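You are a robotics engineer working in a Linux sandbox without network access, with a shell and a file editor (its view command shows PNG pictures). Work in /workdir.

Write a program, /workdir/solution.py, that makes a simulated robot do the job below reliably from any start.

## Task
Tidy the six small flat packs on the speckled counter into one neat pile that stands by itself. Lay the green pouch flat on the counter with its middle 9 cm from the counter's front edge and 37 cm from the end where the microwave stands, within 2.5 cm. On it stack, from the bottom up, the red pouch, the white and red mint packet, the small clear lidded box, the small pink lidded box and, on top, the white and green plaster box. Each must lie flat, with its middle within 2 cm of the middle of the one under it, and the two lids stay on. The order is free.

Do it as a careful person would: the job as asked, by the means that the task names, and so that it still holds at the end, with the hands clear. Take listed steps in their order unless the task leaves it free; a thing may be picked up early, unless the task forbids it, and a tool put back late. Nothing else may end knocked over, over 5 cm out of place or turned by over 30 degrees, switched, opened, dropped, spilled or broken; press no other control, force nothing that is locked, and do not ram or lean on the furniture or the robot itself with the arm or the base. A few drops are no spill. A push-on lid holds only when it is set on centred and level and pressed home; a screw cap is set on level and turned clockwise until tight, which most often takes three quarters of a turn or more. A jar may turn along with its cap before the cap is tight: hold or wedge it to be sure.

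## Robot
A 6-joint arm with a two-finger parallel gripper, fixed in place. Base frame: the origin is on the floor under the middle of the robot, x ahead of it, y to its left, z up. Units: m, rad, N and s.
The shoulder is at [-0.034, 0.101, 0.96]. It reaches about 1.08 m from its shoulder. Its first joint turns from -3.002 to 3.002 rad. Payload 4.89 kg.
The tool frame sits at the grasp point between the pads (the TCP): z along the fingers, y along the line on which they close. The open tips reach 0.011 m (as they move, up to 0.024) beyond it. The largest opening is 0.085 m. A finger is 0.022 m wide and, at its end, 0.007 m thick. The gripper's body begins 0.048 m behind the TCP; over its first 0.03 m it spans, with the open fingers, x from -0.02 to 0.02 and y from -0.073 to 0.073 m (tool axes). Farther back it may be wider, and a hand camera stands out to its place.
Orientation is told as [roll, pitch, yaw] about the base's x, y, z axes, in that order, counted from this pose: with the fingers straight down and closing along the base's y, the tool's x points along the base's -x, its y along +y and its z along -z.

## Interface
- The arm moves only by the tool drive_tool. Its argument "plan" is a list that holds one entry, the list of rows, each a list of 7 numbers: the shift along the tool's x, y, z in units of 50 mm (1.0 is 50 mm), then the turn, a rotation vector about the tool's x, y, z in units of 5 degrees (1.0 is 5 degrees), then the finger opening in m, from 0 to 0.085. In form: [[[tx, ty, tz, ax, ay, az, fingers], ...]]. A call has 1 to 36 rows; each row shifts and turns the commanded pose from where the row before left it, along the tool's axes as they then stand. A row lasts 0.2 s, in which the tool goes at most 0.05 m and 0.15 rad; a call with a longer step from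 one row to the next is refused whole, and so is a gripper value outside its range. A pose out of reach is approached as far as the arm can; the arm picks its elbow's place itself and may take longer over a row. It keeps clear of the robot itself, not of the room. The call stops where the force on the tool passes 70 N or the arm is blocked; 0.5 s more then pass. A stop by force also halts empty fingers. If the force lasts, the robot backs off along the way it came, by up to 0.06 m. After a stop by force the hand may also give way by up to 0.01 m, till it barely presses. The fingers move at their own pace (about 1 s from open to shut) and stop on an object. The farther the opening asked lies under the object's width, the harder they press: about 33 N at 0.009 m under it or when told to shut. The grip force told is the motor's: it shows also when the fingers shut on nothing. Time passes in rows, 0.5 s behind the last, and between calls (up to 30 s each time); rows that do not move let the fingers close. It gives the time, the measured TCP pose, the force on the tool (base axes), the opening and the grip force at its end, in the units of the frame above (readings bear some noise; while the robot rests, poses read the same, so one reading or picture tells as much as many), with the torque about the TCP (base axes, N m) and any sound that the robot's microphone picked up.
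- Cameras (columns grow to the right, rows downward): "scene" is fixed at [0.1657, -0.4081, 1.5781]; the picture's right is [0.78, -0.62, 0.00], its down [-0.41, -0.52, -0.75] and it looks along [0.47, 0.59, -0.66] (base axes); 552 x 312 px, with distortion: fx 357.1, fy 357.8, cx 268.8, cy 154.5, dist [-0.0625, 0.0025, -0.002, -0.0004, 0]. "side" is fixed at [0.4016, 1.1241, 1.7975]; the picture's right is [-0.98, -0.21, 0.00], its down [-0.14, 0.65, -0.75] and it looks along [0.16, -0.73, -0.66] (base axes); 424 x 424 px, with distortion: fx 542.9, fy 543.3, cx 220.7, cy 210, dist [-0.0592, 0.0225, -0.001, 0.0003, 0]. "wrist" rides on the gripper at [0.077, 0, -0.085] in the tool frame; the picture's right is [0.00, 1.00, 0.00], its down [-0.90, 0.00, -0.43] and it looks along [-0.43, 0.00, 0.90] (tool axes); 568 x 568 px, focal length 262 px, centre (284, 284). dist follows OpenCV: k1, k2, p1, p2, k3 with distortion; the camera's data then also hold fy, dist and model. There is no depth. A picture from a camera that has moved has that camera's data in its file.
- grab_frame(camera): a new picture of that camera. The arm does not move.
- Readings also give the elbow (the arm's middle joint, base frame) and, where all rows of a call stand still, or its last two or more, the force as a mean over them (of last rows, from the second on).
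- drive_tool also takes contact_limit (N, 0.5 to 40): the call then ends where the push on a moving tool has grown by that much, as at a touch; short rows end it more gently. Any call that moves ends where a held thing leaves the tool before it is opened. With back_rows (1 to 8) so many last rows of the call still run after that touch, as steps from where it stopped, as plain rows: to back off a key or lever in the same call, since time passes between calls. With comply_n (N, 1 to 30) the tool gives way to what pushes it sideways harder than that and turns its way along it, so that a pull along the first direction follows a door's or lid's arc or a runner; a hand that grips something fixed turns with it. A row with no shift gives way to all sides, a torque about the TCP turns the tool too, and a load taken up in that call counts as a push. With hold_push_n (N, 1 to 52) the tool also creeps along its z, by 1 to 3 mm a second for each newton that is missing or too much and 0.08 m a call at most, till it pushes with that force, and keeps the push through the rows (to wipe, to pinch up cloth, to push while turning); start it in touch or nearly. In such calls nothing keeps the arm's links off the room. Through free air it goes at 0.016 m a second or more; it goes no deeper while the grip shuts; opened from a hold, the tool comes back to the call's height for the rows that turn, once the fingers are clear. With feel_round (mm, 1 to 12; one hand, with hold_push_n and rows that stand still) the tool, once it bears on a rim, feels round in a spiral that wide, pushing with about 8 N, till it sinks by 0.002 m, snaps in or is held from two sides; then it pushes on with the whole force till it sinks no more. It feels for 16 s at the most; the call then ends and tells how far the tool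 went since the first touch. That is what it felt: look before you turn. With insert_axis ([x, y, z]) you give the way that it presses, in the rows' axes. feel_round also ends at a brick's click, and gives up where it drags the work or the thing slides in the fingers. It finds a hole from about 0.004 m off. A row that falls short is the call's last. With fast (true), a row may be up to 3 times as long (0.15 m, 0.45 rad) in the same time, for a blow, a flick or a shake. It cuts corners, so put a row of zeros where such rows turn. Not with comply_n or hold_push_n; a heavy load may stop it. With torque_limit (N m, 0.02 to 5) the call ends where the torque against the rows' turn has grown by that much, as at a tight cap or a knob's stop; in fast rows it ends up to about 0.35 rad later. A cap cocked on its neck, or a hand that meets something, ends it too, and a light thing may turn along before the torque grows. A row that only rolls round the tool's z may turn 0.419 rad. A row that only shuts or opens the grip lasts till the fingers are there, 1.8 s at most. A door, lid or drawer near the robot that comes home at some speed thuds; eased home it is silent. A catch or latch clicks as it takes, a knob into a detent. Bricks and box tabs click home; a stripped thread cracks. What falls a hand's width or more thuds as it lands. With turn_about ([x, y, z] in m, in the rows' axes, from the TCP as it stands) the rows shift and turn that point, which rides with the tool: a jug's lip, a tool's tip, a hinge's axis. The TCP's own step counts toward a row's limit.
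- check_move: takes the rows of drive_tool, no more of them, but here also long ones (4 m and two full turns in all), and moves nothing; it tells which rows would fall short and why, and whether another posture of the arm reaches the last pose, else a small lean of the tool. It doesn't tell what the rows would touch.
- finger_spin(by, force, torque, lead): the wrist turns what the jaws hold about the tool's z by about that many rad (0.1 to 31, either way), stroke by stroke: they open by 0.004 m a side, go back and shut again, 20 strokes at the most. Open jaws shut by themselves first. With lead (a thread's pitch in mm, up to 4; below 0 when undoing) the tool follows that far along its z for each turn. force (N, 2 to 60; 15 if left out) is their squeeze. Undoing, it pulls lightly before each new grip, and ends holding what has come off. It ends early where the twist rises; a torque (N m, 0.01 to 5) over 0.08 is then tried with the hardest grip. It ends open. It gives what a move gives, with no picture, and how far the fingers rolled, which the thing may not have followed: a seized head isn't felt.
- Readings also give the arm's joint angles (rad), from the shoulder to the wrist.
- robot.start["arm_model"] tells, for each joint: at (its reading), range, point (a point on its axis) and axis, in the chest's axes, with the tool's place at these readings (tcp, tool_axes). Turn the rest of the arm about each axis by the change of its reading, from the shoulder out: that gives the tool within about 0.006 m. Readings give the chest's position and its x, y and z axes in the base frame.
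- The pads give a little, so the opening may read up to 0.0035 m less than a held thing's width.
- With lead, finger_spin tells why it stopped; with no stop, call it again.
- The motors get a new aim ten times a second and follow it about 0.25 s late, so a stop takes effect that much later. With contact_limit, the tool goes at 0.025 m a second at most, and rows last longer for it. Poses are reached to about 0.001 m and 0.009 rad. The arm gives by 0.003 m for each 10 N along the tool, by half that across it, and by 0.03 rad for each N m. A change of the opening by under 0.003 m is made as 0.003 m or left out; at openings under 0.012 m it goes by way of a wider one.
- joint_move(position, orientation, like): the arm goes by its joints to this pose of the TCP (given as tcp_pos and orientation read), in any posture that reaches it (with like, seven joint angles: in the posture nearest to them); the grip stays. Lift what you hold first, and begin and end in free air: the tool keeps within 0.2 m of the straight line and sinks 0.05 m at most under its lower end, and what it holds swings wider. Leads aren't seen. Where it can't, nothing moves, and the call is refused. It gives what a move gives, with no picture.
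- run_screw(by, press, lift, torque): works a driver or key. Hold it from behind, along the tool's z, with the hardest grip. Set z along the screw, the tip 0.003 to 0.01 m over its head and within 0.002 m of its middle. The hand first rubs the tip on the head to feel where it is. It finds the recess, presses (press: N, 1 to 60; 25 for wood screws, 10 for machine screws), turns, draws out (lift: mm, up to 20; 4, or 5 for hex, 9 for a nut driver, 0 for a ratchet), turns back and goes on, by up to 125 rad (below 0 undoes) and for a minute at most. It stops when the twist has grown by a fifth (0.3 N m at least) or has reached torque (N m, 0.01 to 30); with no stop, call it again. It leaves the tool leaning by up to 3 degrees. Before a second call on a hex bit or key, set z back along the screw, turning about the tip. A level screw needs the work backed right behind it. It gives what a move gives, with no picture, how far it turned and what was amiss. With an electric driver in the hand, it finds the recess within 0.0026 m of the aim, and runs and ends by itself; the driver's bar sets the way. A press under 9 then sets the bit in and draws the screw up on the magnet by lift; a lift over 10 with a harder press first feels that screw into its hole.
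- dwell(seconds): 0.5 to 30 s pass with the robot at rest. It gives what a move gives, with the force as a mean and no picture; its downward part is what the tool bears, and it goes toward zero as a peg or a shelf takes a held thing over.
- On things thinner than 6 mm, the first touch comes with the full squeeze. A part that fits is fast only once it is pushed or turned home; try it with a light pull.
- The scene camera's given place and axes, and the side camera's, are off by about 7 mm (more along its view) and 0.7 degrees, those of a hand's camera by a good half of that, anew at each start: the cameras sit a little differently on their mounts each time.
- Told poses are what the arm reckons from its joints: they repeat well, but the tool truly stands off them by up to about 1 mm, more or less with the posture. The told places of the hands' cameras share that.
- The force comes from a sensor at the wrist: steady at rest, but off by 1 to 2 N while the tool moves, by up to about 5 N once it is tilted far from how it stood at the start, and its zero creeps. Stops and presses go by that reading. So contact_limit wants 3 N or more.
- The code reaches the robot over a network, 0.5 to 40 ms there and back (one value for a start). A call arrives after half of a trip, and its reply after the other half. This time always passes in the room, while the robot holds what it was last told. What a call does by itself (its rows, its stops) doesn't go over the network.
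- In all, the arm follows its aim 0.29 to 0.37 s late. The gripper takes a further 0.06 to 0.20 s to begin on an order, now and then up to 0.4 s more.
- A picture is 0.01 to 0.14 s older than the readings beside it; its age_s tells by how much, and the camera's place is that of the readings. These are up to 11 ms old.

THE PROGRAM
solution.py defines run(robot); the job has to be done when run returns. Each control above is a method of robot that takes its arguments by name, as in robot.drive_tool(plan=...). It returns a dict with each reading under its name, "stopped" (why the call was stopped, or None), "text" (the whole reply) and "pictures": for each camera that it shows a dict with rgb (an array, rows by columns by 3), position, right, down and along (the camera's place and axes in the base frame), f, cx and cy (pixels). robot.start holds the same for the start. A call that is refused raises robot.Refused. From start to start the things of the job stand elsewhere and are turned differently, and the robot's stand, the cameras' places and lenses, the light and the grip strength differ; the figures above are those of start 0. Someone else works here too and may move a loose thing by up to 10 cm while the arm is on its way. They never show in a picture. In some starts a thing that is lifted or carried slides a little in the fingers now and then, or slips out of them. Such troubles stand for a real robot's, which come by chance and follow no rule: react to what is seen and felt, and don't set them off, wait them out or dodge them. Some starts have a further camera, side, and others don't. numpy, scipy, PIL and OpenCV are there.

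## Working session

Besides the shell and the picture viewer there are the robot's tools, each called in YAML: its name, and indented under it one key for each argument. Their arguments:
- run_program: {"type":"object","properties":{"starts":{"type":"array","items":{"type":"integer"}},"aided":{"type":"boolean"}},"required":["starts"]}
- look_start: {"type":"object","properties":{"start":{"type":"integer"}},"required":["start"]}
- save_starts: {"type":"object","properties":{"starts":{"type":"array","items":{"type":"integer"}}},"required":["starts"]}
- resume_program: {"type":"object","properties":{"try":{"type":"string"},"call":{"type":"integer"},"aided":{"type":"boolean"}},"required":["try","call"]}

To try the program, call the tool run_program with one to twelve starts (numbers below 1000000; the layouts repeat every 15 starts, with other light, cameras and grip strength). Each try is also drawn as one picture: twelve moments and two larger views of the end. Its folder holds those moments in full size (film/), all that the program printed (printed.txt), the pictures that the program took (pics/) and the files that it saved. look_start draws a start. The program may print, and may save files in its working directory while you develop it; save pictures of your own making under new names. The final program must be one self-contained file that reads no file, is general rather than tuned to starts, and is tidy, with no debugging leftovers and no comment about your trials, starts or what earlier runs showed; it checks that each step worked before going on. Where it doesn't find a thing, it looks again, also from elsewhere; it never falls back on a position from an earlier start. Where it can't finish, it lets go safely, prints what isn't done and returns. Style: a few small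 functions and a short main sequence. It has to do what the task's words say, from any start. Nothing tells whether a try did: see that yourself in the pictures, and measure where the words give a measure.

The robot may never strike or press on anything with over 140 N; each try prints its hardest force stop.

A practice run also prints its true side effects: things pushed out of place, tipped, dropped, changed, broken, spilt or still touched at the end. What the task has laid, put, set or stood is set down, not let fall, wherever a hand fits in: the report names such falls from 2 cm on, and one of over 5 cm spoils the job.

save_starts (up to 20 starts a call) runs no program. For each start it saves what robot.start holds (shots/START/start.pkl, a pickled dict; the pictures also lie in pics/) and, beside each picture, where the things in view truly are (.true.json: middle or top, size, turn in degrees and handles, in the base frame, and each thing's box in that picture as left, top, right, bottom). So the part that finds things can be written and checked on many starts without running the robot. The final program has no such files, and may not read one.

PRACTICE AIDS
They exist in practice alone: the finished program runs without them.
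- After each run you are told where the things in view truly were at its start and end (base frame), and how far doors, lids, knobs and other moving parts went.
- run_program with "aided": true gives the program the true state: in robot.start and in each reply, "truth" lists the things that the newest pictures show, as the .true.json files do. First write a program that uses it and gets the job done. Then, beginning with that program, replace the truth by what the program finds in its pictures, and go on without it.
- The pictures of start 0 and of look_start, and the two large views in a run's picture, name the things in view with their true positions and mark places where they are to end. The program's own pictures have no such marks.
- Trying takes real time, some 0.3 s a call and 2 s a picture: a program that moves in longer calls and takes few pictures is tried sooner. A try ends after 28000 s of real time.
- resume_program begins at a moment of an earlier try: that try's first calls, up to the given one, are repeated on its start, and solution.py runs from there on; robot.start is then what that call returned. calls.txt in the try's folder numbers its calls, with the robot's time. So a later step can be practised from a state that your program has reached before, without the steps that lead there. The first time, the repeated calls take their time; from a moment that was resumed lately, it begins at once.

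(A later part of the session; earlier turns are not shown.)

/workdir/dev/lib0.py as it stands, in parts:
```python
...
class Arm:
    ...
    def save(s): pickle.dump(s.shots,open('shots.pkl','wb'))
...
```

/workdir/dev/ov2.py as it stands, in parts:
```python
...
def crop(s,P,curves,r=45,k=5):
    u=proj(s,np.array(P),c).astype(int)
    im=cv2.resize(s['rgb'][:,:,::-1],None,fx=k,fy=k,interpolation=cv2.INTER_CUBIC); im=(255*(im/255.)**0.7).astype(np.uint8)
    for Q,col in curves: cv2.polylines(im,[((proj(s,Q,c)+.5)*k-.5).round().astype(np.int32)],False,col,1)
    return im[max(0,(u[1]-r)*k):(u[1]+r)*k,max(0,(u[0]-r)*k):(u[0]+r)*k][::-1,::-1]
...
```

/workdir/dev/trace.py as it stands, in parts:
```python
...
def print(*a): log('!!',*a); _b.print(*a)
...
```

View /workdir/v/ends036.png

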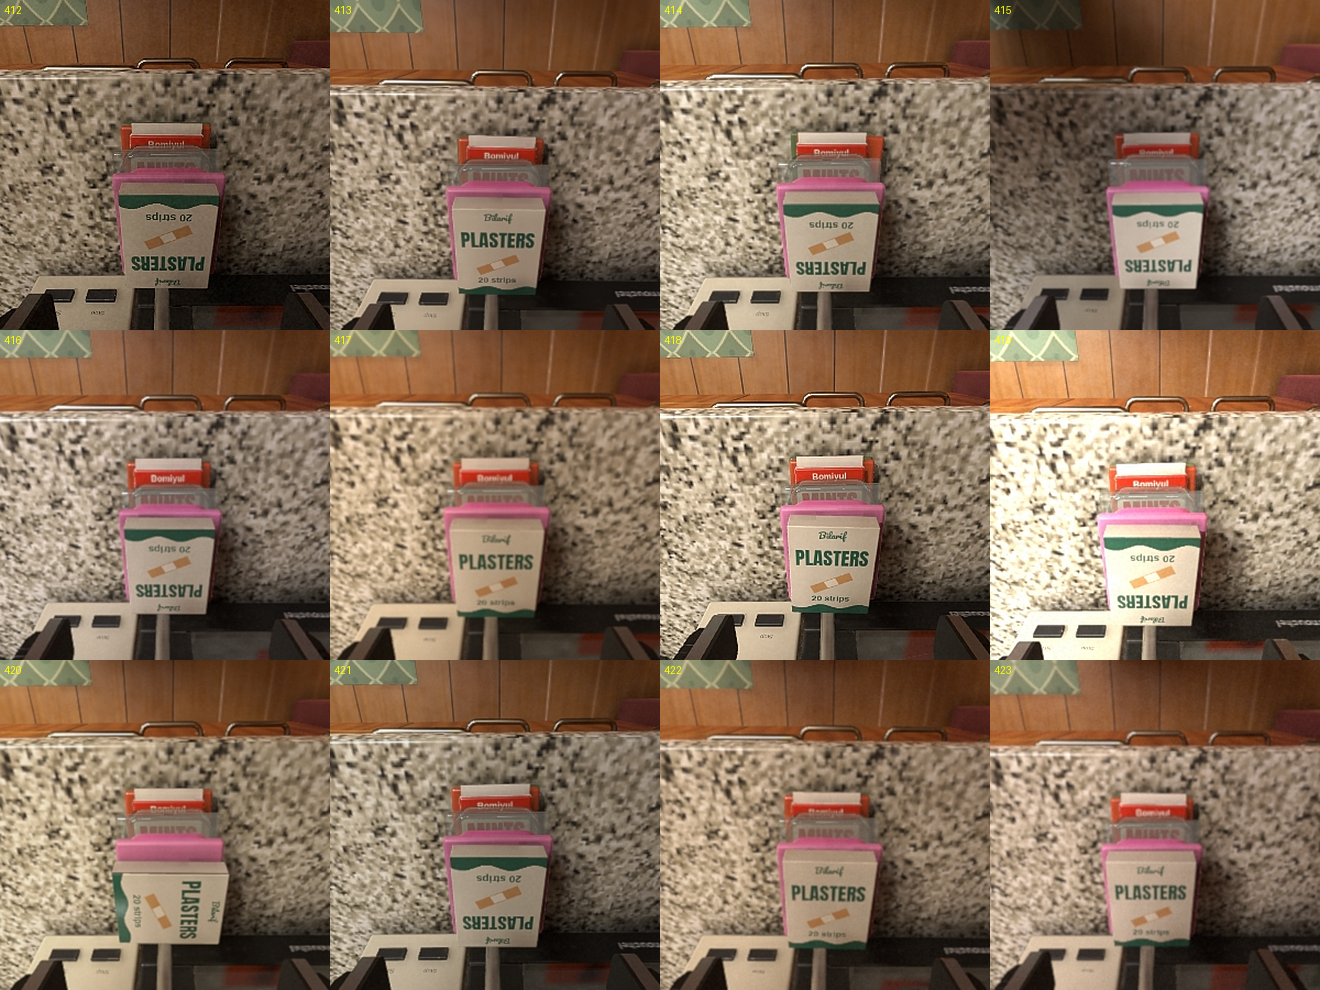

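View /workdir/runs/036_start414/film.png

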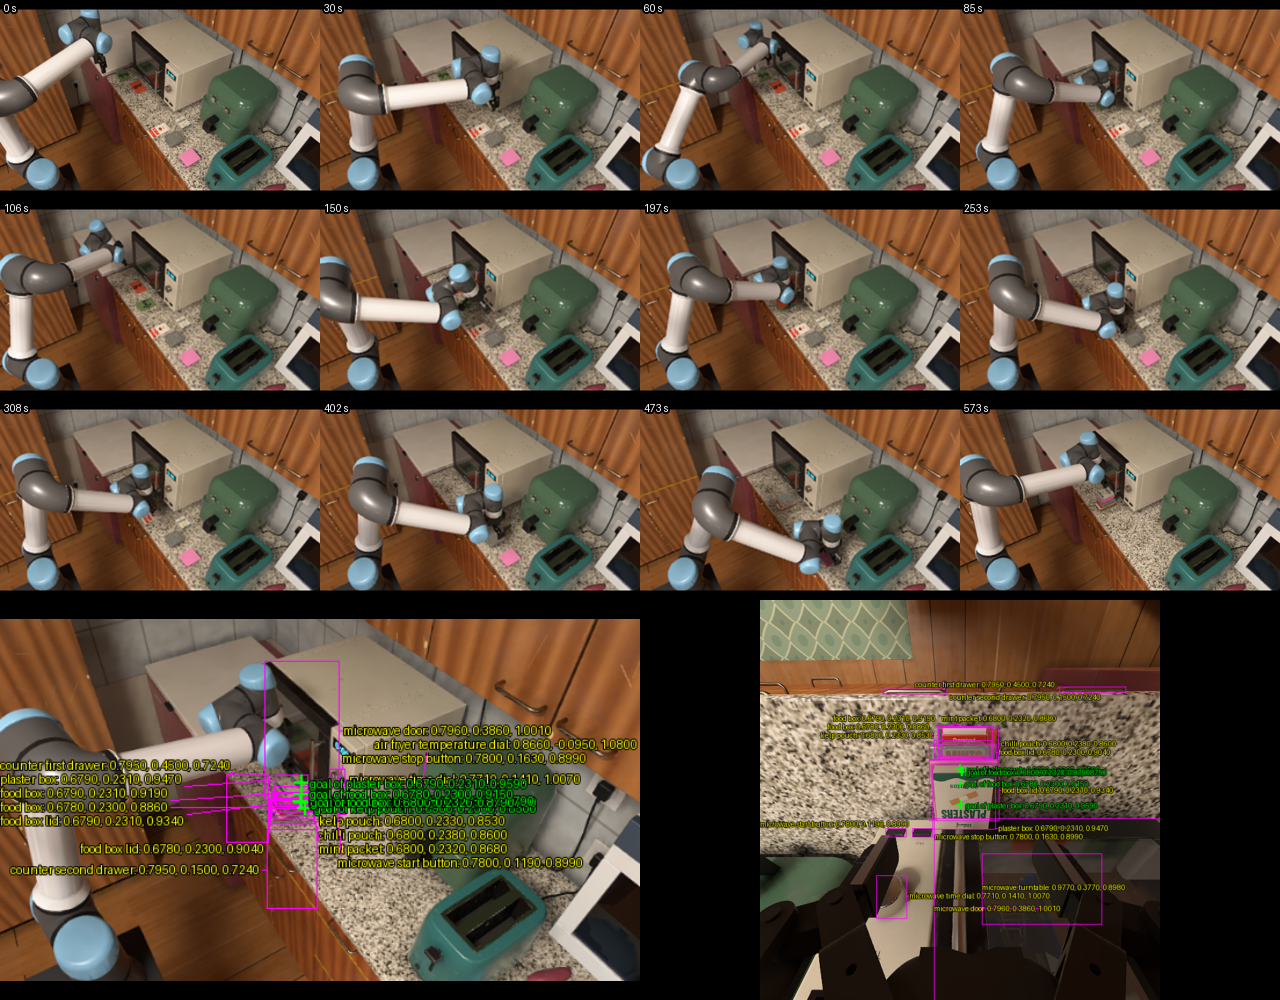

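run_program:
  starts: [424,425,426,1504,2705,3906,51007,62013,73014,840010,950012,999001]

```text
start 424: the program ran to its end; ended at 422 s after 276 calls; force stops 0; side effects: none; picture: runs/037_start424/film.png
truly, at the start (base frame, m): kelp pouch middle [0.705, 0.549, 0.853], turned 180.0 degrees; chilli pouch middle [0.718, 0.402, 0.853], turned 180.0 degrees; mint packet middle [0.684, 0.11, 0.854], turned 90.0 degrees; food box middle [0.72, -0.07, 0.864], turned 180.0 degrees; food box middle [0.72, -0.2, 0.861], turned 180.0 degrees; food box lid middle [0.72, -0.07, 0.882], turned 180.0 degrees; plaster box middle [0.851, -0.012, 0.859], turned -107.0 degrees; food box lid middle [0.72, -0.2, 0.876], turned 180.0 degrees; microwave door middle [0.846, 0.386, 1.001], turned to 0.0 degrees (shut 0.0, open 100.0); microwave time dial middle [0.821, 0.141, 1.007], turned to -0.0 degrees (shut 0.0, open 330.0)
truly, at the end (base frame, m): kelp pouch middle [0.729, 0.229, 0.853], turned -90.0 degrees; chilli pouch middle [0.729, 0.228, 0.86], turned -90.0 degrees; mint packet middle [0.728, 0.228, 0.868], turned 91.0 degrees; food box middle [0.728, 0.229, 0.886], turned -179.0 degrees; food box middle [0.728, 0.23, 0.919], turned 180.0 degrees; food box lid middle [0.728, 0.229, 0.904], turned -179.0 degrees; plaster box middle [0.728, 0.228, 0.947], turned -90.0 degrees; food box lid middle [0.728, 0.23, 0.934], turned 180.0 degrees; microwave time dial middle [0.821, 0.141, 1.007], turned to -0.0 degrees (shut 0.0, open 330.0); microwave stop button middle [0.83, 0.163, 0.899], slid to -0.0 (shut 0.0, open 0.002); microwave door middle [0.846, 0.386, 1.001], turned to 0.0 degrees (shut 0.0, open 100.0); microwave start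 button middle [0.83, 0.119, 0.899], slid to -0.0 (shut 0.0, open 0.002); counter second drawer middle [0.845, 0.15, 0.724], slid to 0.0 (shut 0.0, open 0.37); microwave turntable middle [1.027, 0.377, 0.898], turned to 0.0 degrees (shut 0.0, open 90.0); air fryer temperature dial middle [0.916, -0.095, 1.08], turned to 0.0 degrees (shut 0.0, open 270.0); counter first drawer middle [0.845, 0.45, 0.724], slid to 0.0 (shut 0.0, open 0.37)
truly, parts that move: microwave door turns from 0 (shut) to 100 (open) degrees: 0 at the start, 0 to 0 on the way, 0 at the end; microwave time dial turns from 0 (shut) to 330 (open) degrees: -0 at the start, -0 to -0 on the way, -0 at the end; microwave stop button slides from 0 (shut) to 2 (open) mm: -0 at the start, -0 to -0 on the way, -0 at the end; microwave start button slides from 0 (shut) to 2 (open) mm: -0 at the start, -0 to -0 on the way, -0 at the end; microwave turntable turns from 0 (shut) to 90 (open) degrees: 0 at the start, 0 to 0 on the way, 0 at the end; counter first drawer slides from 0 (shut) to 370 (open) mm: 0 at the start, 0 to 0 on the way, 0 at the end; kimchi fridge dial turns from 0 (shut) to 90 (open) degrees: 0 at the start, 0 to 0 on the way, 0 at the end; counter second drawer slides from 0 (shut) to 370 (open) mm: 0 at the start, 0 to 0 on the way, 0 at the end
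The pile is complete.

start 425: the program ran to its end; ended at 554 s after 346 calls; force stops 0; side effects: none; picture: runs/037_start425/film.png
truly, at the start (base frame, m): kelp pouch middle [0.72, 0.495, 0.853], turned -180.0 degrees; chilli pouch middle [0.747, 0.356, 0.853], turned -180.0 degrees; mint packet middle [0.826, -0.163, 0.854], turned 90.0 degrees; food box middle [0.72, -0.12, 0.864], turned -180.0 degrees; food box middle [0.72, -0.25, 0.861], turned -180.0 degrees; food box lid middle [0.72, -0.12, 0.882], turned -180.0 degrees; plaster box middle [0.877, -0.053, 0.859], turned -27.0 degrees; food box lid middle [0.72, -0.25, 0.876], turned -180.0 degrees; microwave door middle [0.846, 0.336, 1.001], turned to 0.0 degrees (shut 0.0, open 100.0); microwave time dial middle [0.821, 0.092, 1.007], turned to -0.0 degrees (shut 0.0, open 330.0)
truly, at the end (base frame, m): kelp pouch middle [0.73, 0.182, 0.853], turned -90.0 degrees; chilli pouch middle [0.729, 0.183, 0.86], turned -90.0 degrees; mint packet middle [0.728, 0.183, 0.868], turned 91.0 degrees; food box middle [0.727, 0.181, 0.886], turned -179.0 degrees; food box middle [0.727, 0.181, 0.919], turned -180.0 degrees; food box lid middle [0.727, 0.181, 0.904], turned -179.0 degrees; plaster box middle [0.728, 0.181, 0.947], turned -90.0 degrees; food box lid middle [0.727, 0.181, 0.934], turned -180.0 degrees; microwave time dial middle [0.821, 0.092, 1.007], turned to -0.0 degrees (shut 0.0, open 330.0); microwave stop button middle [0.83, 0.114, 0.899], slid to -0.0 (shut 0.0, open 0.002); microwave door middle [0.846, 0.336, 1.001], turned to 0.0 degrees (shut 0.0, open 100.0); microwave start button middle [0.83, 0.07, 0.899], slid to -0.0 (shut 0.0, open 0.002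); counter second drawer middle [0.845, 0.1, 0.724], slid to 0.0 (shut 0.0, open 0.37); microwave turntable middle [1.026, 0.328, 0.898], turned to 0.0 degrees (shut 0.0, open 90.0); air fryer temperature dial middle [0.916, -0.145, 1.08], turned to 0.0 degrees (shut 0.0, open 270.0); counter first drawer middle [0.845, 0.4, 0.724], slid to 0.0 (shut 0.0, open 0.37)
truly, parts that move: microwave door turns from 0 (shut) to 100 (open) degrees: 0 at the start, 0 to 0 on the way, 0 at the end; microwave time dial turns from 0 (shut) to 330 (open) degrees: -0 at the start, -0 to -0 on the way, -0 at the end; microwave stop button slides from 0 (shut) to 2 (open) mm: -0 at the start, -0 to -0 on the way, -0 at the end; microwave turntable turns from 0 (shut) to 90 (open) degrees: 0 at the start, 0 to 0 on the way, 0 at the end; counter first drawer slides from 0 (shut) to 370 (open) mm: 0 at the start, 0 to 0 on the way, 0 at the end; microwave start button slides from 0 (shut) to 2 (open) mm: -0 at the start, -0 to -0 on the way, -0 at the end; kimchi fridge dial turns from 0 (shut) to 90 (open) degrees: 0 at the start, 0 to 0 on the way, 0 at the end; counter second drawer slides from 0 (shut) to 370 (open) mm: 0 at the start, 0 to 0 on the way, 0 at the end
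Looking again: the green pouch is no longer where it was
The pile is complete.

start 426: the program ran to its end; ended at 457 s after 303 calls; force stops 0; side effects: none; picture: runs/037_start426/film.png
truly, at the start (base frame, m): kelp pouch middle [0.634, 0.545, 0.853], turned 180.0 degrees; kitchen counter top [0.638, -0.6, 0.85], turned -90.0 degrees; chilli pouch middle [0.647, 0.361, 0.853], turned 180.0 degrees; mint packet middle [0.622, 0.122, 0.854], turned 90.0 degrees; food box middle [0.62, -0.07, 0.864], turned 180.0 degrees; food box middle [0.62, -0.2, 0.861], turned 180.0 degrees; food box lid middle [0.62, -0.07, 0.882], turned 180.0 degrees; plaster box middle [0.779, -0.116, 0.859], turned 62.0 degrees; food box lid middle [0.62, -0.2, 0.876], turned 180.0 degrees; microwave door middle [0.746, 0.386, 1.001], turned to 0.0 degrees (shut 0.0, open 100.0); microwave time dial middle [0.721, 0.141, 1.007], turned to -0.0 degrees (shut 0.0, open 330.0); microwave stop button middle [0.73, 0.163, 0.899], slid to -0.0 (shut 0.0, open 0.002)
truly, at the end (base frame, m): kelp pouch middle [0.629, 0.23, 0.853], turned -90.0 degrees; chilli pouch middle [0.633, 0.23, 0.86], turned -90.0 degrees; mint packet middle [0.63, 0.231, 0.868], turned 89.0 degrees; food box middle [0.629, 0.231, 0.886], turned -179.0 degrees; food box middle [0.629, 0.23, 0.919], turned 180.0 degrees; food box lid middle [0.629, 0.231, 0.904], turned -179.0 degrees; plaster box middle [0.63, 0.231, 0.947], turned 88.0 degrees; food box lid middle [0.629, 0.23, 0.934], turned 180.0 degrees; microwave time dial middle [0.721, 0.141, 1.007], turned to -0.0 degrees (shut 0.0, open 330.0); microwave stop button middle [0.73, 0.163, 0.899], slid to -0.0 (shut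 0.0, open 0.002); microwave door middle [0.746, 0.386, 1.001], turned to 0.0 degrees (shut 0.0, open 100.0); microwave start button middle [0.73, 0.119, 0.899], slid to -0.0 (shut 0.0, open 0.002); counter second drawer middle [0.745, 0.15, 0.724], slid to 0.0 (shut 0.0, open 0.37); microwave turntable middle [0.927, 0.377, 0.898], turned to 0.0 degrees (shut 0.0, open 90.0); air fryer temperature dial middle [0.816, -0.095, 1.08], turned to 0.0 degrees (shut 0.0, open 270.0); counter first drawer middle [0.745, 0.45, 0.724], slid to 0.0 (shut 0.0, open 0.37)
truly, parts that move: microwave door turns from 0 (shut) to 100 (open) degrees: 0 at the start, 0 to 0 on the way, 0 at the end; microwave time dial turns from 0 (shut) to 330 (open) degrees: -0 at the start, -0 to -0 on the way, -0 at the end; microwave stop button slides from 0 (shut) to 2 (open) mm: -0 at the start, -0 to -0 on the way, -0 at the end; microwave start button slides from 0 (shut) to 2 (open) mm: -0 at the start, -0 to -0 on the way, -0 at the end; microwave turntable turns from 0 (shut) to 90 (open) degrees: 0 at the start, 0 to 0 on the way, 0 at the end; counter first drawer slides from 0 (shut) to 370 (open) mm: 0 at the start, 0 to 0 on the way, 0 at the end; kimchi fridge dial turns from 0 (shut) to 90 (open) degrees: 0 at the start, 0 to 0 on the way, 0 at the end; counter second drawer slides from 0 (shut) to 370 (open) mm: 0 at the start, 0 to 0 on the way, 0 at the end
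The pile is complete.

start 1504: the program ran to its end; ended at 483 s after 316 calls; force stops 0; side effects: none; picture: runs/037_start1504/film.png
truly, at the start (base frame, m): kelp pouch middle [0.705, 0.549, 0.853], turned -180.0 degrees; kitchen counter top [0.738, -0.6, 0.85], turned -90.0 degrees; chilli pouch middle [0.718, 0.402, 0.853], turned -180.0 degrees; mint packet middle [0.684, 0.11, 0.854], turned 90.0 degrees; food box middle [0.72, -0.07, 0.864], turned -180.0 degrees; food box middle [0.72, -0.2, 0.861], turned -180.0 degrees; food box lid middle [0.72, -0.07, 0.882], turned -180.0 degrees; plaster box middle [0.851, -0.012, 0.859], turned -107.0 degrees; food box lid middle [0.72, -0.2, 0.876], turned -180.0 degrees; toaster cancel button middle [0.703, -0.355, 0.888], slid to -0.0 (shut 0.0, open 0.002); toaster lever middle [0.809, -0.385, 0.976], slid to -0.0 (shut 0.0, open 0.076); air fryer timer dial middle [0.916, -0.185, 1.08], turned to 0.0 degrees (shut 0.0, open 270.0); toaster browning dial middle [0.7, -0.415, 0.888], turned to 100.0 degrees (shut 0.0, open 250.0); air fryer temperature dial middle [0.916, -0.095, 1.08], turned to 0.0 degrees (shut 0.0, open 270.0); toaster middle [0.84, -0.385, 0.945], turned -90.0 degrees
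truly, at the end (base frame, m): kelp pouch middle [0.728, 0.231, 0.853], turned -90.0 degrees; kitchen counter top [0.738, -0.6, 0.85], turned -90.0 degrees; chilli pouch middle [0.73, 0.234, 0.86], turned -90.0 degrees; mint packet middle [0.727, 0.234, 0.868], turned 91.0 degrees; food box middle [0.727, 0.23, 0.886], turned 180.0 degrees; food box middle [0.729, 0.232, 0.919], turned -180.0 degrees; food box lid middle [0.727, 0.23, 0.904], turned 180.0 degrees; plaster box middle [0.729, 0.232, 0.947], turned -90.0 degrees; food box lid middle [0.729, 0.232, 0.934], turned -180.0 degrees; microwave time dial middle [0.821, 0.142, 1.007], turned to -0.0 degrees (shut 0.0, open 330.0); microwave stop button middle [0.83, 0.164, 0.899], slid to -0.0 (shut 0.0, open 0.002); microwave door middle [0.846, 0.386, 1.001], turned to 0.0 degrees (shut 0.0, open 100.0); microwave start button middle [0.83, 0.12, 0.899], slid to -0.0 (shut 0.0, open 0.002); counter second drawer middle [0.845, 0.15, 0.724], slid to 0.0 (shut 0.0, open 0.37); microwave turntable middle [1.026, 0.378, 0.898], turned to 0.0 degrees (shut 0.0, open 90.0); air fryer temperature dial middle [0.916, -0.095, 1.08], turned to 0.0 degrees (shut 0.0, open 270.0)
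truly, parts that move: toaster cancel button slides from 0 (shut) to 2 (open) mm: -0 at the start, -0 to -0 on the way, -0 at the end; toaster lever slides from 0 (shut) to 76 (open) mm: -0 at the start, -0 to -0 on the way, -0 at the end; air fryer timer dial turns from 0 (shut) to 270 (open) degrees: 0 at the start, 0 to 0 on the way, 0 at the end; toaster browning dial turns from 0 (shut) to 250 (open) degrees: 100 at the start, 100 to 100 on the way, 100 at the end; air fryer temperature dial turns from 0 (shut) to 270 (open) degrees: 0 at the start, 0 to 0 on the way, 0 at the end; microwave time dial turns from 0 (shut) to 330 (open) degrees: -0 at the start, -0 to -0 on the way, -0 at the end; air fryer basket slides from 0 (shut) to 195 (open) mm: 0 at the start, 0 to 0 on the way, 0 at the end; microwave start button slides from 0 (shut) to 2 (open) mm: -0 at the start, -0 to -0 on the way, -0 at the end
Looking again: the red pouch slipped out of the fingers
The pile is complete.

start 2705: the program ran to its end; ended at 484 s after 303 calls; force stops 0; side effects: none; picture: runs/037_start2705/film.png
truly, at the start (base frame, m): kelp pouch middle [0.72, 0.495, 0.853], turned -180.0 degrees; chilli pouch middle [0.747, 0.356, 0.853], turned -180.0 degrees; mint packet middle [0.826, -0.163, 0.854], turned 90.0 degrees; food box middle [0.72, -0.12, 0.864], turned -180.0 degrees; food box middle [0.72, -0.25, 0.861], turned -180.0 degrees; food box lid middle [0.72, -0.12, 0.882], turned -180.0 degrees; plaster box middle [0.877, -0.053, 0.859], turned -27.0 degrees; food box lid middle [0.72, -0.25, 0.876], turned -180.0 degrees; microwave time dial middle [0.821, 0.092, 1.007], turned to -0.0 degrees (shut 0.0, open 330.0); air fryer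 temperature dial middle [0.916, -0.145, 1.08], turned to 0.0 degrees (shut 0.0, open 270.0); microwave start button middle [0.83, 0.07, 0.899], slid to -0.0 (shut 0.0, open 0.002); air fryer timer dial middle [0.916, -0.235, 1.08], turned to 0.0 degrees (shut 0.0, open 270.0); microwave stop button middle [0.83, 0.114, 0.899], slid to -0.0 (shut 0.0, open 0.002); toaster cancel button middle [0.703, -0.405, 0.888], slid to -0.0 (shut 0.0, open 0.002); toaster lever middle [0.809, -0.435, 0.976], slid to -0.0 (shut 0.0, open 0.076); air fryer basket middle [0.986, -0.19, 0.938], slid to 0.0 (shut 0.0, open 0.195)
truly, at the end (base frame, m): kelp pouch middle [0.73, 0.179, 0.853], turned -90.0 degrees; chilli pouch middle [0.731, 0.18, 0.86], turned -90.0 degrees; mint packet middle [0.73, 0.18, 0.868], turned 89.0 degrees; food box middle [0.729, 0.18, 0.886], turned -179.0 degrees; food box middle [0.731, 0.179, 0.919], turned -180.0 degrees; food box lid middle [0.729, 0.18, 0.904], turned -179.0 degrees; plaster box middle [0.73, 0.18, 0.947], turned 0.0 degrees; food box lid middle [0.731, 0.179, 0.934], turned -180.0 degrees; microwave time dial middle [0.821, 0.092, 1.007], turned to -0.0 degrees (shut 0.0, open 330.0); microwave stop button middle [0.83, 0.114, 0.899], slid to -0.0 (shut 0.0, open 0.002); microwave door middle [0.846, 0.336, 1.001], turned to 0.0 degrees (shut 0.0, open 100.0); microwave start button middle [0.83, 0.07, 0.899], slid to -0.0 (shut 0.0, open 0.002); counter second drawer middle [0.845, 0.1, 0.724], slid to 0.0 (shut 0.0, open 0.37); microwave turntable middle [1.026, 0.328, 0.898], turned to 0.0 degrees (shut 0.0, open 90.0); air fryer temperature dial middle [0.916, -0.145, 1.08], turned to 0.0 degrees (shut 0.0, open 270.0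); counter first drawer middle [0.845, 0.4, 0.724], slid to 0.0 (shut 0.0, open 0.37)
truly, parts that move: microwave time dial turns from 0 (shut) to 330 (open) degrees: -0 at the start, -0 to -0 on the way, -0 at the end; air fryer temperature dial turns from 0 (shut) to 270 (open) degrees: 0 at the start, 0 to 0 on the way, 0 at the end; microwave start button slides from 0 (shut) to 2 (open) mm: -0 at the start, -0 to -0 on the way, -0 at the end; air fryer timer dial turns from 0 (shut) to 270 (open) degrees: 0 at the start, 0 to 0 on the way, 0 at the end; microwave stop button slides from 0 (shut) to 2 (open) mm: -0 at the start, -0 to -0 on the way, -0 at the end; toaster cancel button slides from 0 (shut) to 2 (open) mm: -0 at the start, -0 to -0 on the way, -0 at the end; toaster lever slides from 0 (shut) to 76 (open) mm: -0 at the start, -0 to -0 on the way, -0 at the end; air fryer basket slides from 0 (shut) to 195 (open) mm: 0 at the start, 0 to 0 on the way, 0 at the end
Looking again: a move ended early (stopped in row 3: the held thing left the tool; the commanded pose is now the measured one)
The pile is complete.

start 3906: the program ran to its end; ended at 461 s after 315 calls; force stops 0; side effects: none; picture: runs/037_start3906/film.png
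truly, at the start (base frame, m): kelp pouch middle [0.634, 0.545, 0.853], turned -180.0 degrees; kitchen counter top [0.638, -0.6, 0.85], turned -90.0 degrees; chilli pouch middle [0.647, 0.361, 0.853], turned -180.0 degrees; mint packet middle [0.622, 0.122, 0.854], turned 90.0 degrees; food box middle [0.62, -0.07, 0.864], turned -180.0 degrees; food box middle [0.62, -0.2, 0.861], turned -180.0 degrees; food box lid middle [0.62, -0.07, 0.882], turned -180.0 degrees; plaster box middle [0.779, -0.116, 0.859], turned 62.0 degrees; food box lid middle [0.62, -0.2, 0.876], turned -180.0 degrees; toaster cancel button middle [0.603, -0.355, 0.888], slid to -0.0 (shut 0.0, open 0.002); toaster lever middle [0.709, -0.385, 0.976], slid to -0.0 (shut 0.0, open 0.076); toaster browning dial middle [0.6, -0.415, 0.888], turned to 100.0 degrees (shut 0.0, open 250.0); air fryer timer dial middle [0.816, -0.185, 1.08], turned to 0.0 degrees (shut 0.0, open 270.0); toaster middle [0.74, -0.385, 0.945], turned -90.0 degrees; air fryer temperature dial middle [0.816, -0.095, 1.08], turned to 0.0 degrees (shut 0.0, open 270.0); air fryer basket middle [0.886, -0.14, 0.938], slid to 0.0 (shut 0.0, open 0.195)
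truly, at the end (base frame, m): kelp pouch middle [0.631, 0.232, 0.853], turned -90.0 degrees; kitchen counter top [0.638, -0.6, 0.85], turned -90.0 degrees; chilli pouch middle [0.632, 0.232, 0.86], turned -90.0 degrees; mint packet middle [0.629, 0.232, 0.868], turned 89.0 degrees; food box middle [0.629, 0.232, 0.886], turned 180.0 degrees; food box middle [0.629, 0.232, 0.919], turned -180.0 degrees; food box lid middle [0.629, 0.232, 0.904], turned 180.0 degrees; plaster box middle [0.629, 0.233, 0.947], turned 90.0 degrees; food box lid middle [0.629, 0.232, 0.934], turned -180.0 degrees; microwave time dial middle [0.721, 0.142, 1.007], turned to -0.0 degrees (shut 0.0, open 330.0); microwave stop button middle [0.73, 0.164, 0.899], slid to -0.0 (shut 0.0, open 0.002); microwave door middle [0.746, 0.386, 1.001], turned to 0.0 degrees (shut 0.0, open 100.0); microwave start button middle [0.73, 0.12, 0.899], slid to -0.0 (shut 0.0, open 0.002); counter second drawer middle [0.745, 0.15, 0.724], slid to 0.0 (shut 0.0, open 0.37); microwave turntable middle [0.926, 0.378, 0.898], turned to 0.0 degrees (shut 0.0, open 90.0); air fryer temperature dial middle [0.816, -0.095, 1.08], turned to 0.0 degrees (shut 0.0, open 270.0)
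truly, parts that move: toaster cancel button slides from 0 (shut) to 2 (open) mm: -0 at the start, -0 to -0 on the way, -0 at the end; toaster lever slides from 0 (shut) to 76 (open) mm: -0 at the start, -0 to -0 on the way, -0 at the end; toaster browning dial turns from 0 (shut) to 250 (open) degrees: 100 at the start, 100 to 100 on the way, 100 at the end; air fryer timer dial turns from 0 (shut) to 270 (open) degrees: 0 at the start, 0 to 0 on the way, 0 at the end; air fryer temperature dial turns from 0 (shut) to 270 (open) degrees: 0 at the start, 0 to 0 on the way, 0 at the end; air fryer basket slides from 0 (shut) to 195 (open) mm: 0 at the start, 0 to 0 on the way, 0 at the end; microwave time dial turns from 0 (shut) to 330 (open) degrees: -0 at the start, -0 to -0 on the way, -0 at the end; microwave start button slides from 0 (shut) to 2 (open) mm: -0 at the start, -0 to -0 on the way, -0 at the end
The pile is complete.

start 51007: the program ran to its end; ended at 546 s after 364 calls; force stops 0; side effects: none; picture: runs/037_start51007/film.png
truly, at the start (base frame, m): kelp pouch middle [0.727, 0.545, 0.853], turned -180.0 degrees; kitchen counter top [0.688, -0.6, 0.85], turned -90.0 degrees; chilli pouch middle [0.714, 0.351, 0.853], turned -180.0 degrees; mint packet middle [0.625, 0.069, 0.854], turned 90.0 degrees; food box middle [0.67, -0.07, 0.864], turned -180.0 degrees; food box middle [0.67, -0.2, 0.861], turned -180.0 degrees; food box lid middle [0.67, -0.07, 0.882], turned -180.0 degrees; plaster box middle [0.808, -0.122, 0.859], turned -107.0 degrees; food box lid middle [0.67, -0.2, 0.876], turned -180.0 degrees; toaster cancel button middle [0.653, -0.355, 0.888], slid to -0.0 (shut 0.0, open 0.002); toaster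 browning dial middle [0.65, -0.415, 0.888], turned to 100.0 degrees (shut 0.0, open 250.0); toaster lever middle [0.759, -0.385, 0.976], slid to -0.0 (shut 0.0, open 0.076); toaster middle [0.79, -0.385, 0.945], turned -90.0 degrees; air fryer timer dial middle [0.866, -0.185, 1.08], turned to 0.0 degrees (shut 0.0, open 270.0)
truly, at the end (base frame, m): kelp pouch middle [0.68, 0.232, 0.853], turned -90.0 degrees; chilli pouch middle [0.681, 0.231, 0.86], turned -90.0 degrees; mint packet middle [0.678, 0.232, 0.868], turned 89.0 degrees; food box middle [0.678, 0.232, 0.886], turned 180.0 degrees; food box middle [0.679, 0.233, 0.919], turned -180.0 degrees; food box lid middle [0.678, 0.232, 0.904], turned 180.0 degrees; plaster box middle [0.68, 0.231, 0.947], turned -93.0 degrees; food box lid middle [0.679, 0.233, 0.934], turned -180.0 degrees; microwave time dial middle [0.771, 0.142, 1.007], turned to -0.0 degrees (shut 0.0, open 330.0); microwave stop button middle [0.78, 0.164, 0.899], slid to -0.0 (shut 0.0, open 0.002); microwave door middle [0.796, 0.386, 1.001], turned to 0.0 degrees (shut 0.0, open 100.0); microwave start button middle [0.78, 0.12, 0.899], slid to -0.0 (shut 0.0, open 0.002); counter second drawer middle [0.795, 0.15, 0.724], slid to 0.0 (shut 0.0, open 0.37); microwave turntable middle [0.976, 0.378, 0.898], turned to 0.0 degrees (shut 0.0, open 90.0); air fryer temperature dial middle [0.866, -0.095, 1.08], turned to 0.0 degrees (shut 0.0, open 270.0); counter first drawer middle [0.795, 0.45, 0.724], slid to 0.0 (shut 0.0, open 0.37)
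truly, parts that move: toaster cancel button slides from 0 (shut) to 2 (open) mm: -0 at the start, -0 to -0 on the way, -0 at the end; toaster browning dial turns from 0 (shut) to 250 (open) degrees: 100 at the start, 100 to 100 on the way, 100 at the end; toaster lever slides from 0 (shut) to 76 (open) mm: -0 at the start, -0 to -0 on the way, -0 at the end; air fryer timer dial turns from 0 (shut) to 270 (open) degrees: 0 at the start, 0 to 0 on the way, 0 at the end; air fryer temperature dial turns from 0 (shut) to 270 (open) degrees: 0 at the start, 0 to 0 on the way, 0 at the end; air fryer basket slides from 0 (shut) to 195 (open) mm: 0 at the start, 0 to 0 on the way, 0 at the end; microwave time dial turns from 0 (shut) to 330 (open) degrees: -0 at the start, -0 to -0 on the way, -0 at the end; microwave start button slides from 0 (shut) to 2 (open) mm: -0 at the start, -0 to -0 on the way, -0 at the end
The pile is complete.

start 62013: the program ran to its end; ended at 579 s after 368 calls; force stops 0; side effects: none; picture: runs/037_start62013/film.png
truly, at the start (base frame, m): kelp pouch middle [0.659, 0.459, 0.853], turned -180.0 degrees; kitchen counter top [0.638, -0.65, 0.85], turned -90.0 degrees; chilli pouch middle [0.636, 0.323, 0.853], turned -180.0 degrees; mint packet middle [0.597, -0.025, 0.854], turned 90.0 degrees; food box middle [0.62, -0.12, 0.864], turned -180.0 degrees; food box middle [0.62, -0.25, 0.861], turned -180.0 degrees; food box lid middle [0.62, -0.12, 0.882], turned -180.0 degrees; plaster box middle [0.742, -0.1, 0.859], turned 35.0 degrees; food box lid middle [0.62, -0.25, 0.876], turned -180.0 degrees; air fryer temperature dial middle [0.816, -0.145, 1.08], turned to 0.0 degrees (shut 0.0, open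 270.0); air fryer timer dial middle [0.816, -0.235, 1.08], turned to 0.0 degrees (shut 0.0, open 270.0); microwave time dial middle [0.721, 0.092, 1.007], turned to -0.0 degrees (shut 0.0, open 330.0); microwave start button middle [0.73, 0.07, 0.899], slid to -0.0 (shut 0.0, open 0.002); microwave stop button middle [0.73, 0.114, 0.899], slid to -0.0 (shut 0.0, open 0.002); toaster cancel button middle [0.603, -0.405, 0.888], slid to -0.0 (shut 0.0, open 0.002); toaster lever middle [0.709, -0.435, 0.976], slid to -0.0 (shut 0.0, open 0.076)
truly, at the end (base frame, m): kelp pouch middle [0.629, 0.18, 0.853], turned -90.0 degrees; chilli pouch middle [0.631, 0.179, 0.86], turned -90.0 degrees; mint packet middle [0.629, 0.179, 0.868], turned 90.0 degrees; food box middle [0.629, 0.179, 0.886], turned -179.0 degrees; food box middle [0.63, 0.179, 0.919], turned -180.0 degrees; food box lid middle [0.629, 0.179, 0.904], turned -179.0 degrees; plaster box middle [0.631, 0.179, 0.947], turned 88.0 degrees; food box lid middle [0.63, 0.179, 0.934], turned -180.0 degrees; microwave time dial middle [0.721, 0.092, 1.007], turned to -0.0 degrees (shut 0.0, open 330.0); microwave stop button middle [0.73, 0.114, 0.899], slid to -0.0 (shut 0.0, open 0.002); microwave door middle [0.746, 0.336, 1.001], turned to 0.0 degrees (shut 0.0, open 100.0); microwave start button middle [0.73, 0.07, 0.899], slid to -0.0 (shut 0.0, open 0.002); counter second drawer middle [0.745, 0.1, 0.724], slid to 0.0 (shut 0.0, open 0.37); microwave turntable middle [0.926, 0.328, 0.898], turned to 0.0 degrees (shut 0.0, open 90.0); air fryer temperature dial middle [0.816, -0.145, 1.08], turned to 0.0 degrees (shut 0.0, open 270.0); counter first drawer middle [0.745, 0.4, 0.724], slid to 0.0 (shut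 0.0, open 0.37)
truly, parts that move: air fryer temperature dial turns from 0 (shut) to 270 (open) degrees: 0 at the start, 0 to 0 on the way, 0 at the end; air fryer timer dial turns from 0 (shut) to 270 (open) degrees: 0 at the start, 0 to 0 on the way, 0 at the end; microwave time dial turns from 0 (shut) to 330 (open) degrees: -0 at the start, -0 to -0 on the way, -0 at the end; microwave start button slides from 0 (shut) to 2 (open) mm: -0 at the start, -0 to -0 on the way, -0 at the end; microwave stop button slides from 0 (shut) to 2 (open) mm: -0 at the start, -0 to -0 on the way, -0 at the end; toaster cancel button slides from 0 (shut) to 2 (open) mm: -0 at the start, -0 to -0 on the way, -0 at the end; toaster lever slides from 0 (shut) to 76 (open) mm: -0 at the start, -0 to -0 on the way, -0 at the end; air fryer basket slides from 0 (shut) to 195 (open) mm: 0 at the start, 0 to 0 on the way, 0 at the end
Looking again: there is no pack under the fingers
Looking again: a move ended early (stopped in row 6: the held thing left the tool; the commanded pose is now the measured one)
The pile is complete.

start 73014: the program ran to its end; ended at 561 s after 373 calls; force stops 0; side effects: none; picture: runs/037_start73014/film.png
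truly, at the start (base frame, m): kelp pouch middle [0.687, 0.545, 0.853], turned -180.0 degrees; kitchen counter top [0.688, -0.6, 0.85], turned -90.0 degrees; chilli pouch middle [0.716, 0.393, 0.853], turned -180.0 degrees; mint packet middle [0.64, 0.029, 0.854], turned 90.0 degrees; food box middle [0.67, -0.07, 0.864], turned -180.0 degrees; food box middle [0.67, -0.2, 0.861], turned -180.0 degrees; food box lid middle [0.67, -0.07, 0.882], turned -180.0 degrees; plaster box middle [0.779, -0.005, 0.859], turned -2.0 degrees; food box lid middle [0.67, -0.2, 0.876], turned -180.0 degrees; toaster browning dial middle [0.65, -0.415, 0.888], turned to 100.0 degrees (shut 0.0, open 250.0); toaster lever middle [0.759, -0.385, 0.976], slid to -0.0 (shut 0.0, open 0.076); air fryer timer dial middle [0.866, -0.185, 1.08], turned to 0.0 degrees (shut 0.0, open 270.0); toaster middle [0.79, -0.385, 0.945], turned -90.0 degrees; air fryer temperature dial middle [0.866, -0.095, 1.08], turned to 0.0 degrees (shut 0.0, open 270.0)
truly, at the end (base frame, m): kelp pouch middle [0.679, 0.231, 0.853], turned -90.0 degrees; kitchen counter top [0.688, -0.6, 0.85], turned -90.0 degrees; chilli pouch middle [0.679, 0.23, 0.86], turned -90.0 degrees; mint packet middle [0.679, 0.23, 0.868], turned 90.0 degrees; food box middle [0.678, 0.23, 0.886], turned -179.0 degrees; food box middle [0.68, 0.231, 0.919], turned -180.0 degrees; food box lid middle [0.678, 0.23, 0.904], turned -179.0 degrees; plaster box middle [0.678, 0.23, 0.947], turned -90.0 degrees; food box lid middle [0.68, 0.231, 0.934], turned -180.0 degrees; microwave time dial middle [0.771, 0.142, 1.007], turned to -0.0 degrees (shut 0.0, open 330.0); microwave stop button middle [0.78, 0.164, 0.899], slid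 to -0.0 (shut 0.0, open 0.002); microwave door middle [0.796, 0.386, 1.001], turned to 0.0 degrees (shut 0.0, open 100.0); microwave start button middle [0.78, 0.12, 0.899], slid to -0.0 (shut 0.0, open 0.002); counter second drawer middle [0.795, 0.15, 0.724], slid to 0.0 (shut 0.0, open 0.37); microwave turntable middle [0.976, 0.378, 0.898], turned to 0.0 degrees (shut 0.0, open 90.0); air fryer temperature dial middle [0.866, -0.095, 1.08], turned to 0.0 degrees (shut 0.0, open 270.0)
truly, parts that move: toaster browning dial turns from 0 (shut) to 250 (open) degrees: 100 at the start, 100 to 100 on the way, 100 at the end; toaster lever slides from 0 (shut) to 76 (open) mm: -0 at the start, -0 to -0 on the way, -0 at the end; air fryer timer dial turns from 0 (shut) to 270 (open) degrees: 0 at the start, 0 to 0 on the way, 0 at the end; air fryer temperature dial turns from 0 (shut) to 270 (open) degrees: 0 at the start, 0 to 0 on the way, 0 at the end; toaster cancel button slides from 0 (shut) to 2 (open) mm: -0 at the start, -0 to -0 on the way, -0 at the end; microwave time dial turns from 0 (shut) to 330 (open) degrees: -0 at the start, -0 to -0 on the way, -0 at the end; air fryer basket slides from 0 (shut) to 195 (open) mm: 0 at the start, 0 to 0 on the way, 0 at the end; microwave start button slides from 0 (shut) to 2 (open) mm: -0 at the start, -0 to -0 on the way, -0 at the end
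Looking again: the fingers did not get hold of the mint packet
The pile is complete.

start 840010: the program ran to its end; ended at 656 s after 427 calls; force stops 0; side effects: none; picture: runs/037_start840010/film.png
truly, at the start (base frame, m): kelp pouch middle [0.48, 0.72, 0.853], turned -180.0 degrees; kitchen counter top [0.488, -0.4, 0.85], turned -90.0 degrees; chilli pouch middle [0.515, 0.59, 0.853], turned -180.0 degrees; mint packet middle [0.498, 0.253, 0.854], turned 90.0 degrees; food box middle [0.47, 0.13, 0.864], turned -180.0 degrees; food box middle [0.47, 0.0, 0.861], turned -180.0 degrees; food box lid middle [0.47, 0.13, 0.882], turned -180.0 degrees; plaster box middle [0.65, 0.237, 0.859], turned -28.0 degrees; food box lid middle [0.47, 0.0, 0.876], turned -180.0 degrees; microwave door middle [0.596, 0.586, 1.001], turned to 0.0 degrees (shut 0.0, open 100.0); microwave time dial middle [0.571, 0.342, 1.007], turned to -0.0 degrees (shut 0.0, open 330.0); microwave stop button middle [0.58, 0.364, 0.899], slid to -0.0 (shut 0.0, open 0.002)
truly, at the end (base frame, m): kelp pouch middle [0.479, 0.432, 0.853], turned -90.0 degrees; kitchen counter top [0.488, -0.4, 0.85], turned -90.0 degrees; chilli pouch middle [0.479, 0.432, 0.86], turned -90.0 degrees; mint packet middle [0.479, 0.432, 0.868], turned 91.0 degrees; food box middle [0.478, 0.431, 0.886], turned -180.0 degrees; food box middle [0.478, 0.432, 0.919], turned -180.0 degrees; food box lid middle [0.478, 0.431, 0.904], turned -180.0 degrees; plaster box middle [0.477, 0.432, 0.947], turned -91.0 degrees; food box lid middle [0.478, 0.432, 0.934], turned -180.0 degrees; microwave time dial middle [0.571, 0.342, 1.007], turned to -0.0 degrees (shut 0.0, open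 330.0); microwave stop button middle [0.58, 0.364, 0.899], slid to -0.0 (shut 0.0, open 0.002); microwave door middle [0.596, 0.586, 1.001], turned to 0.0 degrees (shut 0.0, open 100.0); microwave start button middle [0.58, 0.32, 0.899], slid to -0.0 (shut 0.0, open 0.002); counter second drawer middle [0.595, 0.35, 0.724], slid to 0.0 (shut 0.0, open 0.37); microwave turntable middle [0.776, 0.578, 0.898], turned to 0.0 degrees (shut 0.0, open 90.0); air fryer temperature dial middle [0.666, 0.105, 1.08], turned to 0.0 degrees (shut 0.0, open 270.0)
truly, parts that move: microwave door turns from 0 (shut) to 100 (open) degrees: 0 at the start, 0 to 0 on the way, 0 at the end; microwave time dial turns from 0 (shut) to 330 (open) degrees: -0 at the start, -0 to -0 on the way, -0 at the end; microwave stop button slides from 0 (shut) to 2 (open) mm: -0 at the start, -0 to -0 on the way, -0 at the end; microwave turntable turns from 0 (shut) to 90 (open) degrees: 0 at the start, 0 to 0 on the way, 0 at the end; microwave start button slides from 0 (shut) to 2 (open) mm: -0 at the start, -0 to -0 on the way, -0 at the end; counter first drawer slides from 0 (shut) to 370 (open) mm: 0 at the start, 0 to 0 on the way, 0 at the end; counter second drawer slides from 0 (shut) to 370 (open) mm: 0 at the start, 0 to 0 on the way, 0 at the end; kimchi fridge dial turns from 0 (shut) to 90 (open) degrees: 0 at the start, 0 to 0 on the way, 0 at the end
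The pile is complete.

start 950012: the program ran to its end; ended at 614 s after 398 calls; force stops 0; side effects: none; picture: runs/037_start950012/film.png
truly, at the start (base frame, m): kelp pouch middle [0.596, 0.494, 0.853], turned -180.0 degrees; kitchen counter top [0.638, -0.6, 0.85], turned -90.0 degrees; chilli pouch middle [0.602, 0.359, 0.853], turned -180.0 degrees; mint packet middle [0.642, 0.014, 0.854], turned 90.0 degrees; food box middle [0.62, -0.07, 0.864], turned -180.0 degrees; food box middle [0.62, -0.2, 0.861], turned -180.0 degrees; food box lid middle [0.62, -0.07, 0.882], turned -180.0 degrees; plaster box middle [0.671, 0.131, 0.859], turned 93.0 degrees; food box lid middle [0.62, -0.2, 0.876], turned -180.0 degrees; air fryer temperature dial middle [0.816, -0.095, 1.08], turned to 0.0 degrees (shut 0.0, open 270.0); air fryer timer dial middle [0.816, -0.185, 1.08], turned to 0.0 degrees (shut 0.0, open 270.0); microwave time dial middle [0.721, 0.142, 1.007], turned to -0.0 degrees (shut 0.0, open 330.0); microwave start button middle [0.73, 0.12, 0.899], slid to -0.0 (shut 0.0, open 0.002); microwave stop button middle [0.73, 0.164, 0.899], slid to -0.0 (shut 0.0, open 0.002); toaster lever middle [0.709, -0.385, 0.976], slid to -0.0 (shut 0.0, open 0.076); air fryer basket middle [0.886, -0.14, 0.938], slid to 0.0 (shut 0.0, open 0.195)
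truly, at the end (base frame, m): kelp pouch middle [0.63, 0.231, 0.853], turned -90.0 degrees; kitchen counter top [0.638, -0.6, 0.85], turned -90.0 degrees; chilli pouch middle [0.629, 0.233, 0.86], turned -90.0 degrees; mint packet middle [0.629, 0.233, 0.868], turned 90.0 degrees; food box middle [0.629, 0.231, 0.886], turned 179.0 degrees; food box middle [0.628, 0.231, 0.919], turned 180.0 degrees; food box lid middle [0.629, 0.231, 0.904], turned 179.0 degrees; plaster box middle [0.629, 0.231, 0.947], turned 89.0 degrees; food box lid middle [0.628, 0.231, 0.934], turned 180.0 degrees; microwave time dial middle [0.721, 0.142, 1.007], turned to -0.0 degrees (shut 0.0, open 330.0); microwave stop button middle [0.73, 0.164, 0.899], slid to -0.0 (shut 0.0, open 0.002); microwave door middle [0.746, 0.386, 1.001], turned to 0.0 degrees (shut 0.0, open 100.0); microwave start button middle [0.73, 0.12, 0.899], slid to -0.0 (shut 0.0, open 0.002); counter second drawer middle [0.745, 0.15, 0.724], slid to 0.0 (shut 0.0, open 0.37); microwave turntable middle [0.926, 0.378, 0.898], turned to 0.0 degrees (shut 0.0, open 90.0); air fryer temperature dial middle [0.816, -0.095, 1.08], turned to 0.0 degrees (shut 0.0, open 270.0)
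truly, parts that move: air fryer temperature dial turns from 0 (shut) to 270 (open) degrees: 0 at the start, 0 to 0 on the way, 0 at the end; air fryer timer dial turns from 0 (shut) to 270 (open) degrees: 0 at the start, 0 to 0 on the way, 0 at the end; microwave time dial turns from 0 (shut) to 330 (open) degrees: -0 at the start, -0 to -0 on the way, -0 at the end; microwave start button slides from 0 (shut) to 2 (open) mm: -0 at the start, -0 to -0 on the way, -0 at the end; microwave stop button slides from 0 (shut) to 2 (open) mm: -0 at the start, -0 to -0 on the way, -0 at the end; toaster lever slides from 0 (shut) to 76 (open) mm: -0 at the start, -0 to -0 on the way, -0 at the end; air fryer basket slides from 0 (shut) to 195 (open) mm: 0 at the start, 0 to 0 on the way, 0 at the end; toaster cancel button slides from 0 (shut) to 2 (open) mm: -0 at the start, -0 to -0 on the way, -0 at the end
Looking again: the green pouch slipped out of the fingers
The pile is complete.

start 999001: the program ran to its end; ended at 626 s after 400 calls; force stops 0; side effects: none; picture: runs/037_start999001/film.png
truly, at the start (base frame, m): kelp pouch middle [0.697, 0.507, 0.853], turned -180.0 degrees; chilli pouch middle [0.708, 0.352, 0.853], turned -180.0 degrees; mint packet middle [0.741, 0.114, 0.854], turned 90.0 degrees; food box middle [0.67, -0.07, 0.864], turned -180.0 degrees; food box middle [0.67, -0.2, 0.861], turned -180.0 degrees; food box lid middle [0.67, -0.07, 0.882], turned -180.0 degrees; plaster box middle [0.831, -0.121, 0.859], turned -115.0 degrees; food box lid middle [0.67, -0.2, 0.876], turned -180.0 degrees; toaster cancel button middle [0.653, -0.355, 0.888], slid to -0.0 (shut 0.0, open 0.002); air fryer timer dial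 middle [0.866, -0.185, 1.08], turned to 0.0 degrees (shut 0.0, open 270.0); toaster lever middle [0.759, -0.385, 0.976], slid to -0.0 (shut 0.0, open 0.076); air fryer temperature dial middle [0.866, -0.095, 1.08], turned to 0.0 degrees (shut 0.0, open 270.0); toaster browning dial middle [0.65, -0.415, 0.888], turned to 100.0 degrees (shut 0.0, open 250.0); toaster middle [0.79, -0.385, 0.945], turned -90.0 degrees; microwave time dial middle [0.771, 0.142, 1.007], turned to -0.0 degrees (shut 0.0, open 330.0); air fryer basket middle [0.936, -0.14, 0.938], slid to 0.0 (shut 0.0, open 0.195)
truly, at the end (base frame, m): kelp pouch middle [0.68, 0.23, 0.853], turned 90.0 degrees; kitchen counter top [0.688, -0.6, 0.85], turned -90.0 degrees; chilli pouch middle [0.68, 0.23, 0.86], turned -90.0 degrees; mint packet middle [0.679, 0.231, 0.868], turned 89.0 degrees; food box middle [0.679, 0.231, 0.886], turned -180.0 degrees; food box middle [0.679, 0.231, 0.919], turned -180.0 degrees; food box lid middle [0.679, 0.231, 0.904], turned -180.0 degrees; plaster box middle [0.678, 0.231, 0.947], turned -91.0 degrees; food box lid middle [0.679, 0.231, 0.934], turned -180.0 degrees; microwave time dial middle [0.771, 0.142, 1.007], turned to -0.0 degrees (shut 0.0, open 330.0); microwave stop button middle [0.78, 0.164, 0.899], slid to -0.0 (shut 0.0, open 0.002); microwave door middle [0.796, 0.386, 1.001], turned to 0.0 degrees (shut 0.0, open 100.0); microwave start button middle [0.78, 0.12, 0.899], slid to -0.0 (shut 0.0, open 0.002); counter second drawer middle [0.795, 0.15, 0.724], slid to 0.0 (shut 0.0, open 0.37); microwave turntable middle [0.976, 0.378, 0.898], turned to 0.0 degrees (shut 0.0, open 90.0); air fryer temperature dial middle [0.866, -0.095, 1.08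], turned to 0.0 degrees (shut 0.0, open 270.0)
truly, parts that move: toaster cancel button slides from 0 (shut) to 2 (open) mm: -0 at the start, -0 to -0 on the way, -0 at the end; air fryer timer dial turns from 0 (shut) to 270 (open) degrees: 0 at the start, 0 to 0 on the way, 0 at the end; toaster lever slides from 0 (shut) to 76 (open) mm: -0 at the start, -0 to -0 on the way, -0 at the end; air fryer temperature dial turns from 0 (shut) to 270 (open) degrees: 0 at the start, 0 to 0 on the way, 0 at the end; toaster browning dial turns from 0 (shut) to 250 (open) degrees: 100 at the start, 100 to 100 on the way, 100 at the end; microwave time dial turns from 0 (shut) to 330 (open) degrees: -0 at the start, -0 to -0 on the way, -0 at the end; air fryer basket slides from 0 (shut) to 195 (open) mm: 0 at the start, 0 to 0 on the way, 0 at the end; microwave start button slides from 0 (shut) to 2 (open) mm: -0 at the start, -0 to -0 on the way, -0 at the end
Looking again: the green pouch slipped out of the fingers
The pile is complete.
```

```bash
cd /workdir && python - <<'E'
from PIL import Image, ImageDraw
import glob
S=Image.new('RGB',(6*220,2*220))
for i,s in enumerate([424,425,426,1504,2705,3906,51007,62013,73014,840010,950012,999001]):
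    f=sorted(glob.glob(f'runs/037_start{s}/pics/*wrist*.png'))[-1]
    im=Image.open(f).convert('RGB').crop((174,130,394,350))
    ImageDraw.Draw(im).text((4,4),str(s),fill=(255,255,0))
    S.paste(im,(i%6*220,i//6*220))
S.save('v/ends037.png')
# the last lookout of each survey and every close look
for s,a,b in ((62013,7,31),(73014,15,39),(999001,7,31)):
    fs=sorted(glob.glob(f'runs/037_start{s}/pics/*wrist*.png')); print(s,len(fs))
    S=Image.new('RGB',(8*200,3*200))
    for i,f in enumerate(fs[a:b]):
        im=Image.open(f).convert('RGB').resize((200,200),Image.LANCZOS); ImageDraw.Draw(im).text((3,3),str(a+i),fill=(255,255,0)); S.paste(im,(i%8*200,i//8*200))
    S.save(f'v/seq{s}.png')
E
```

```text
62013 61
73014 62
999001 67
```

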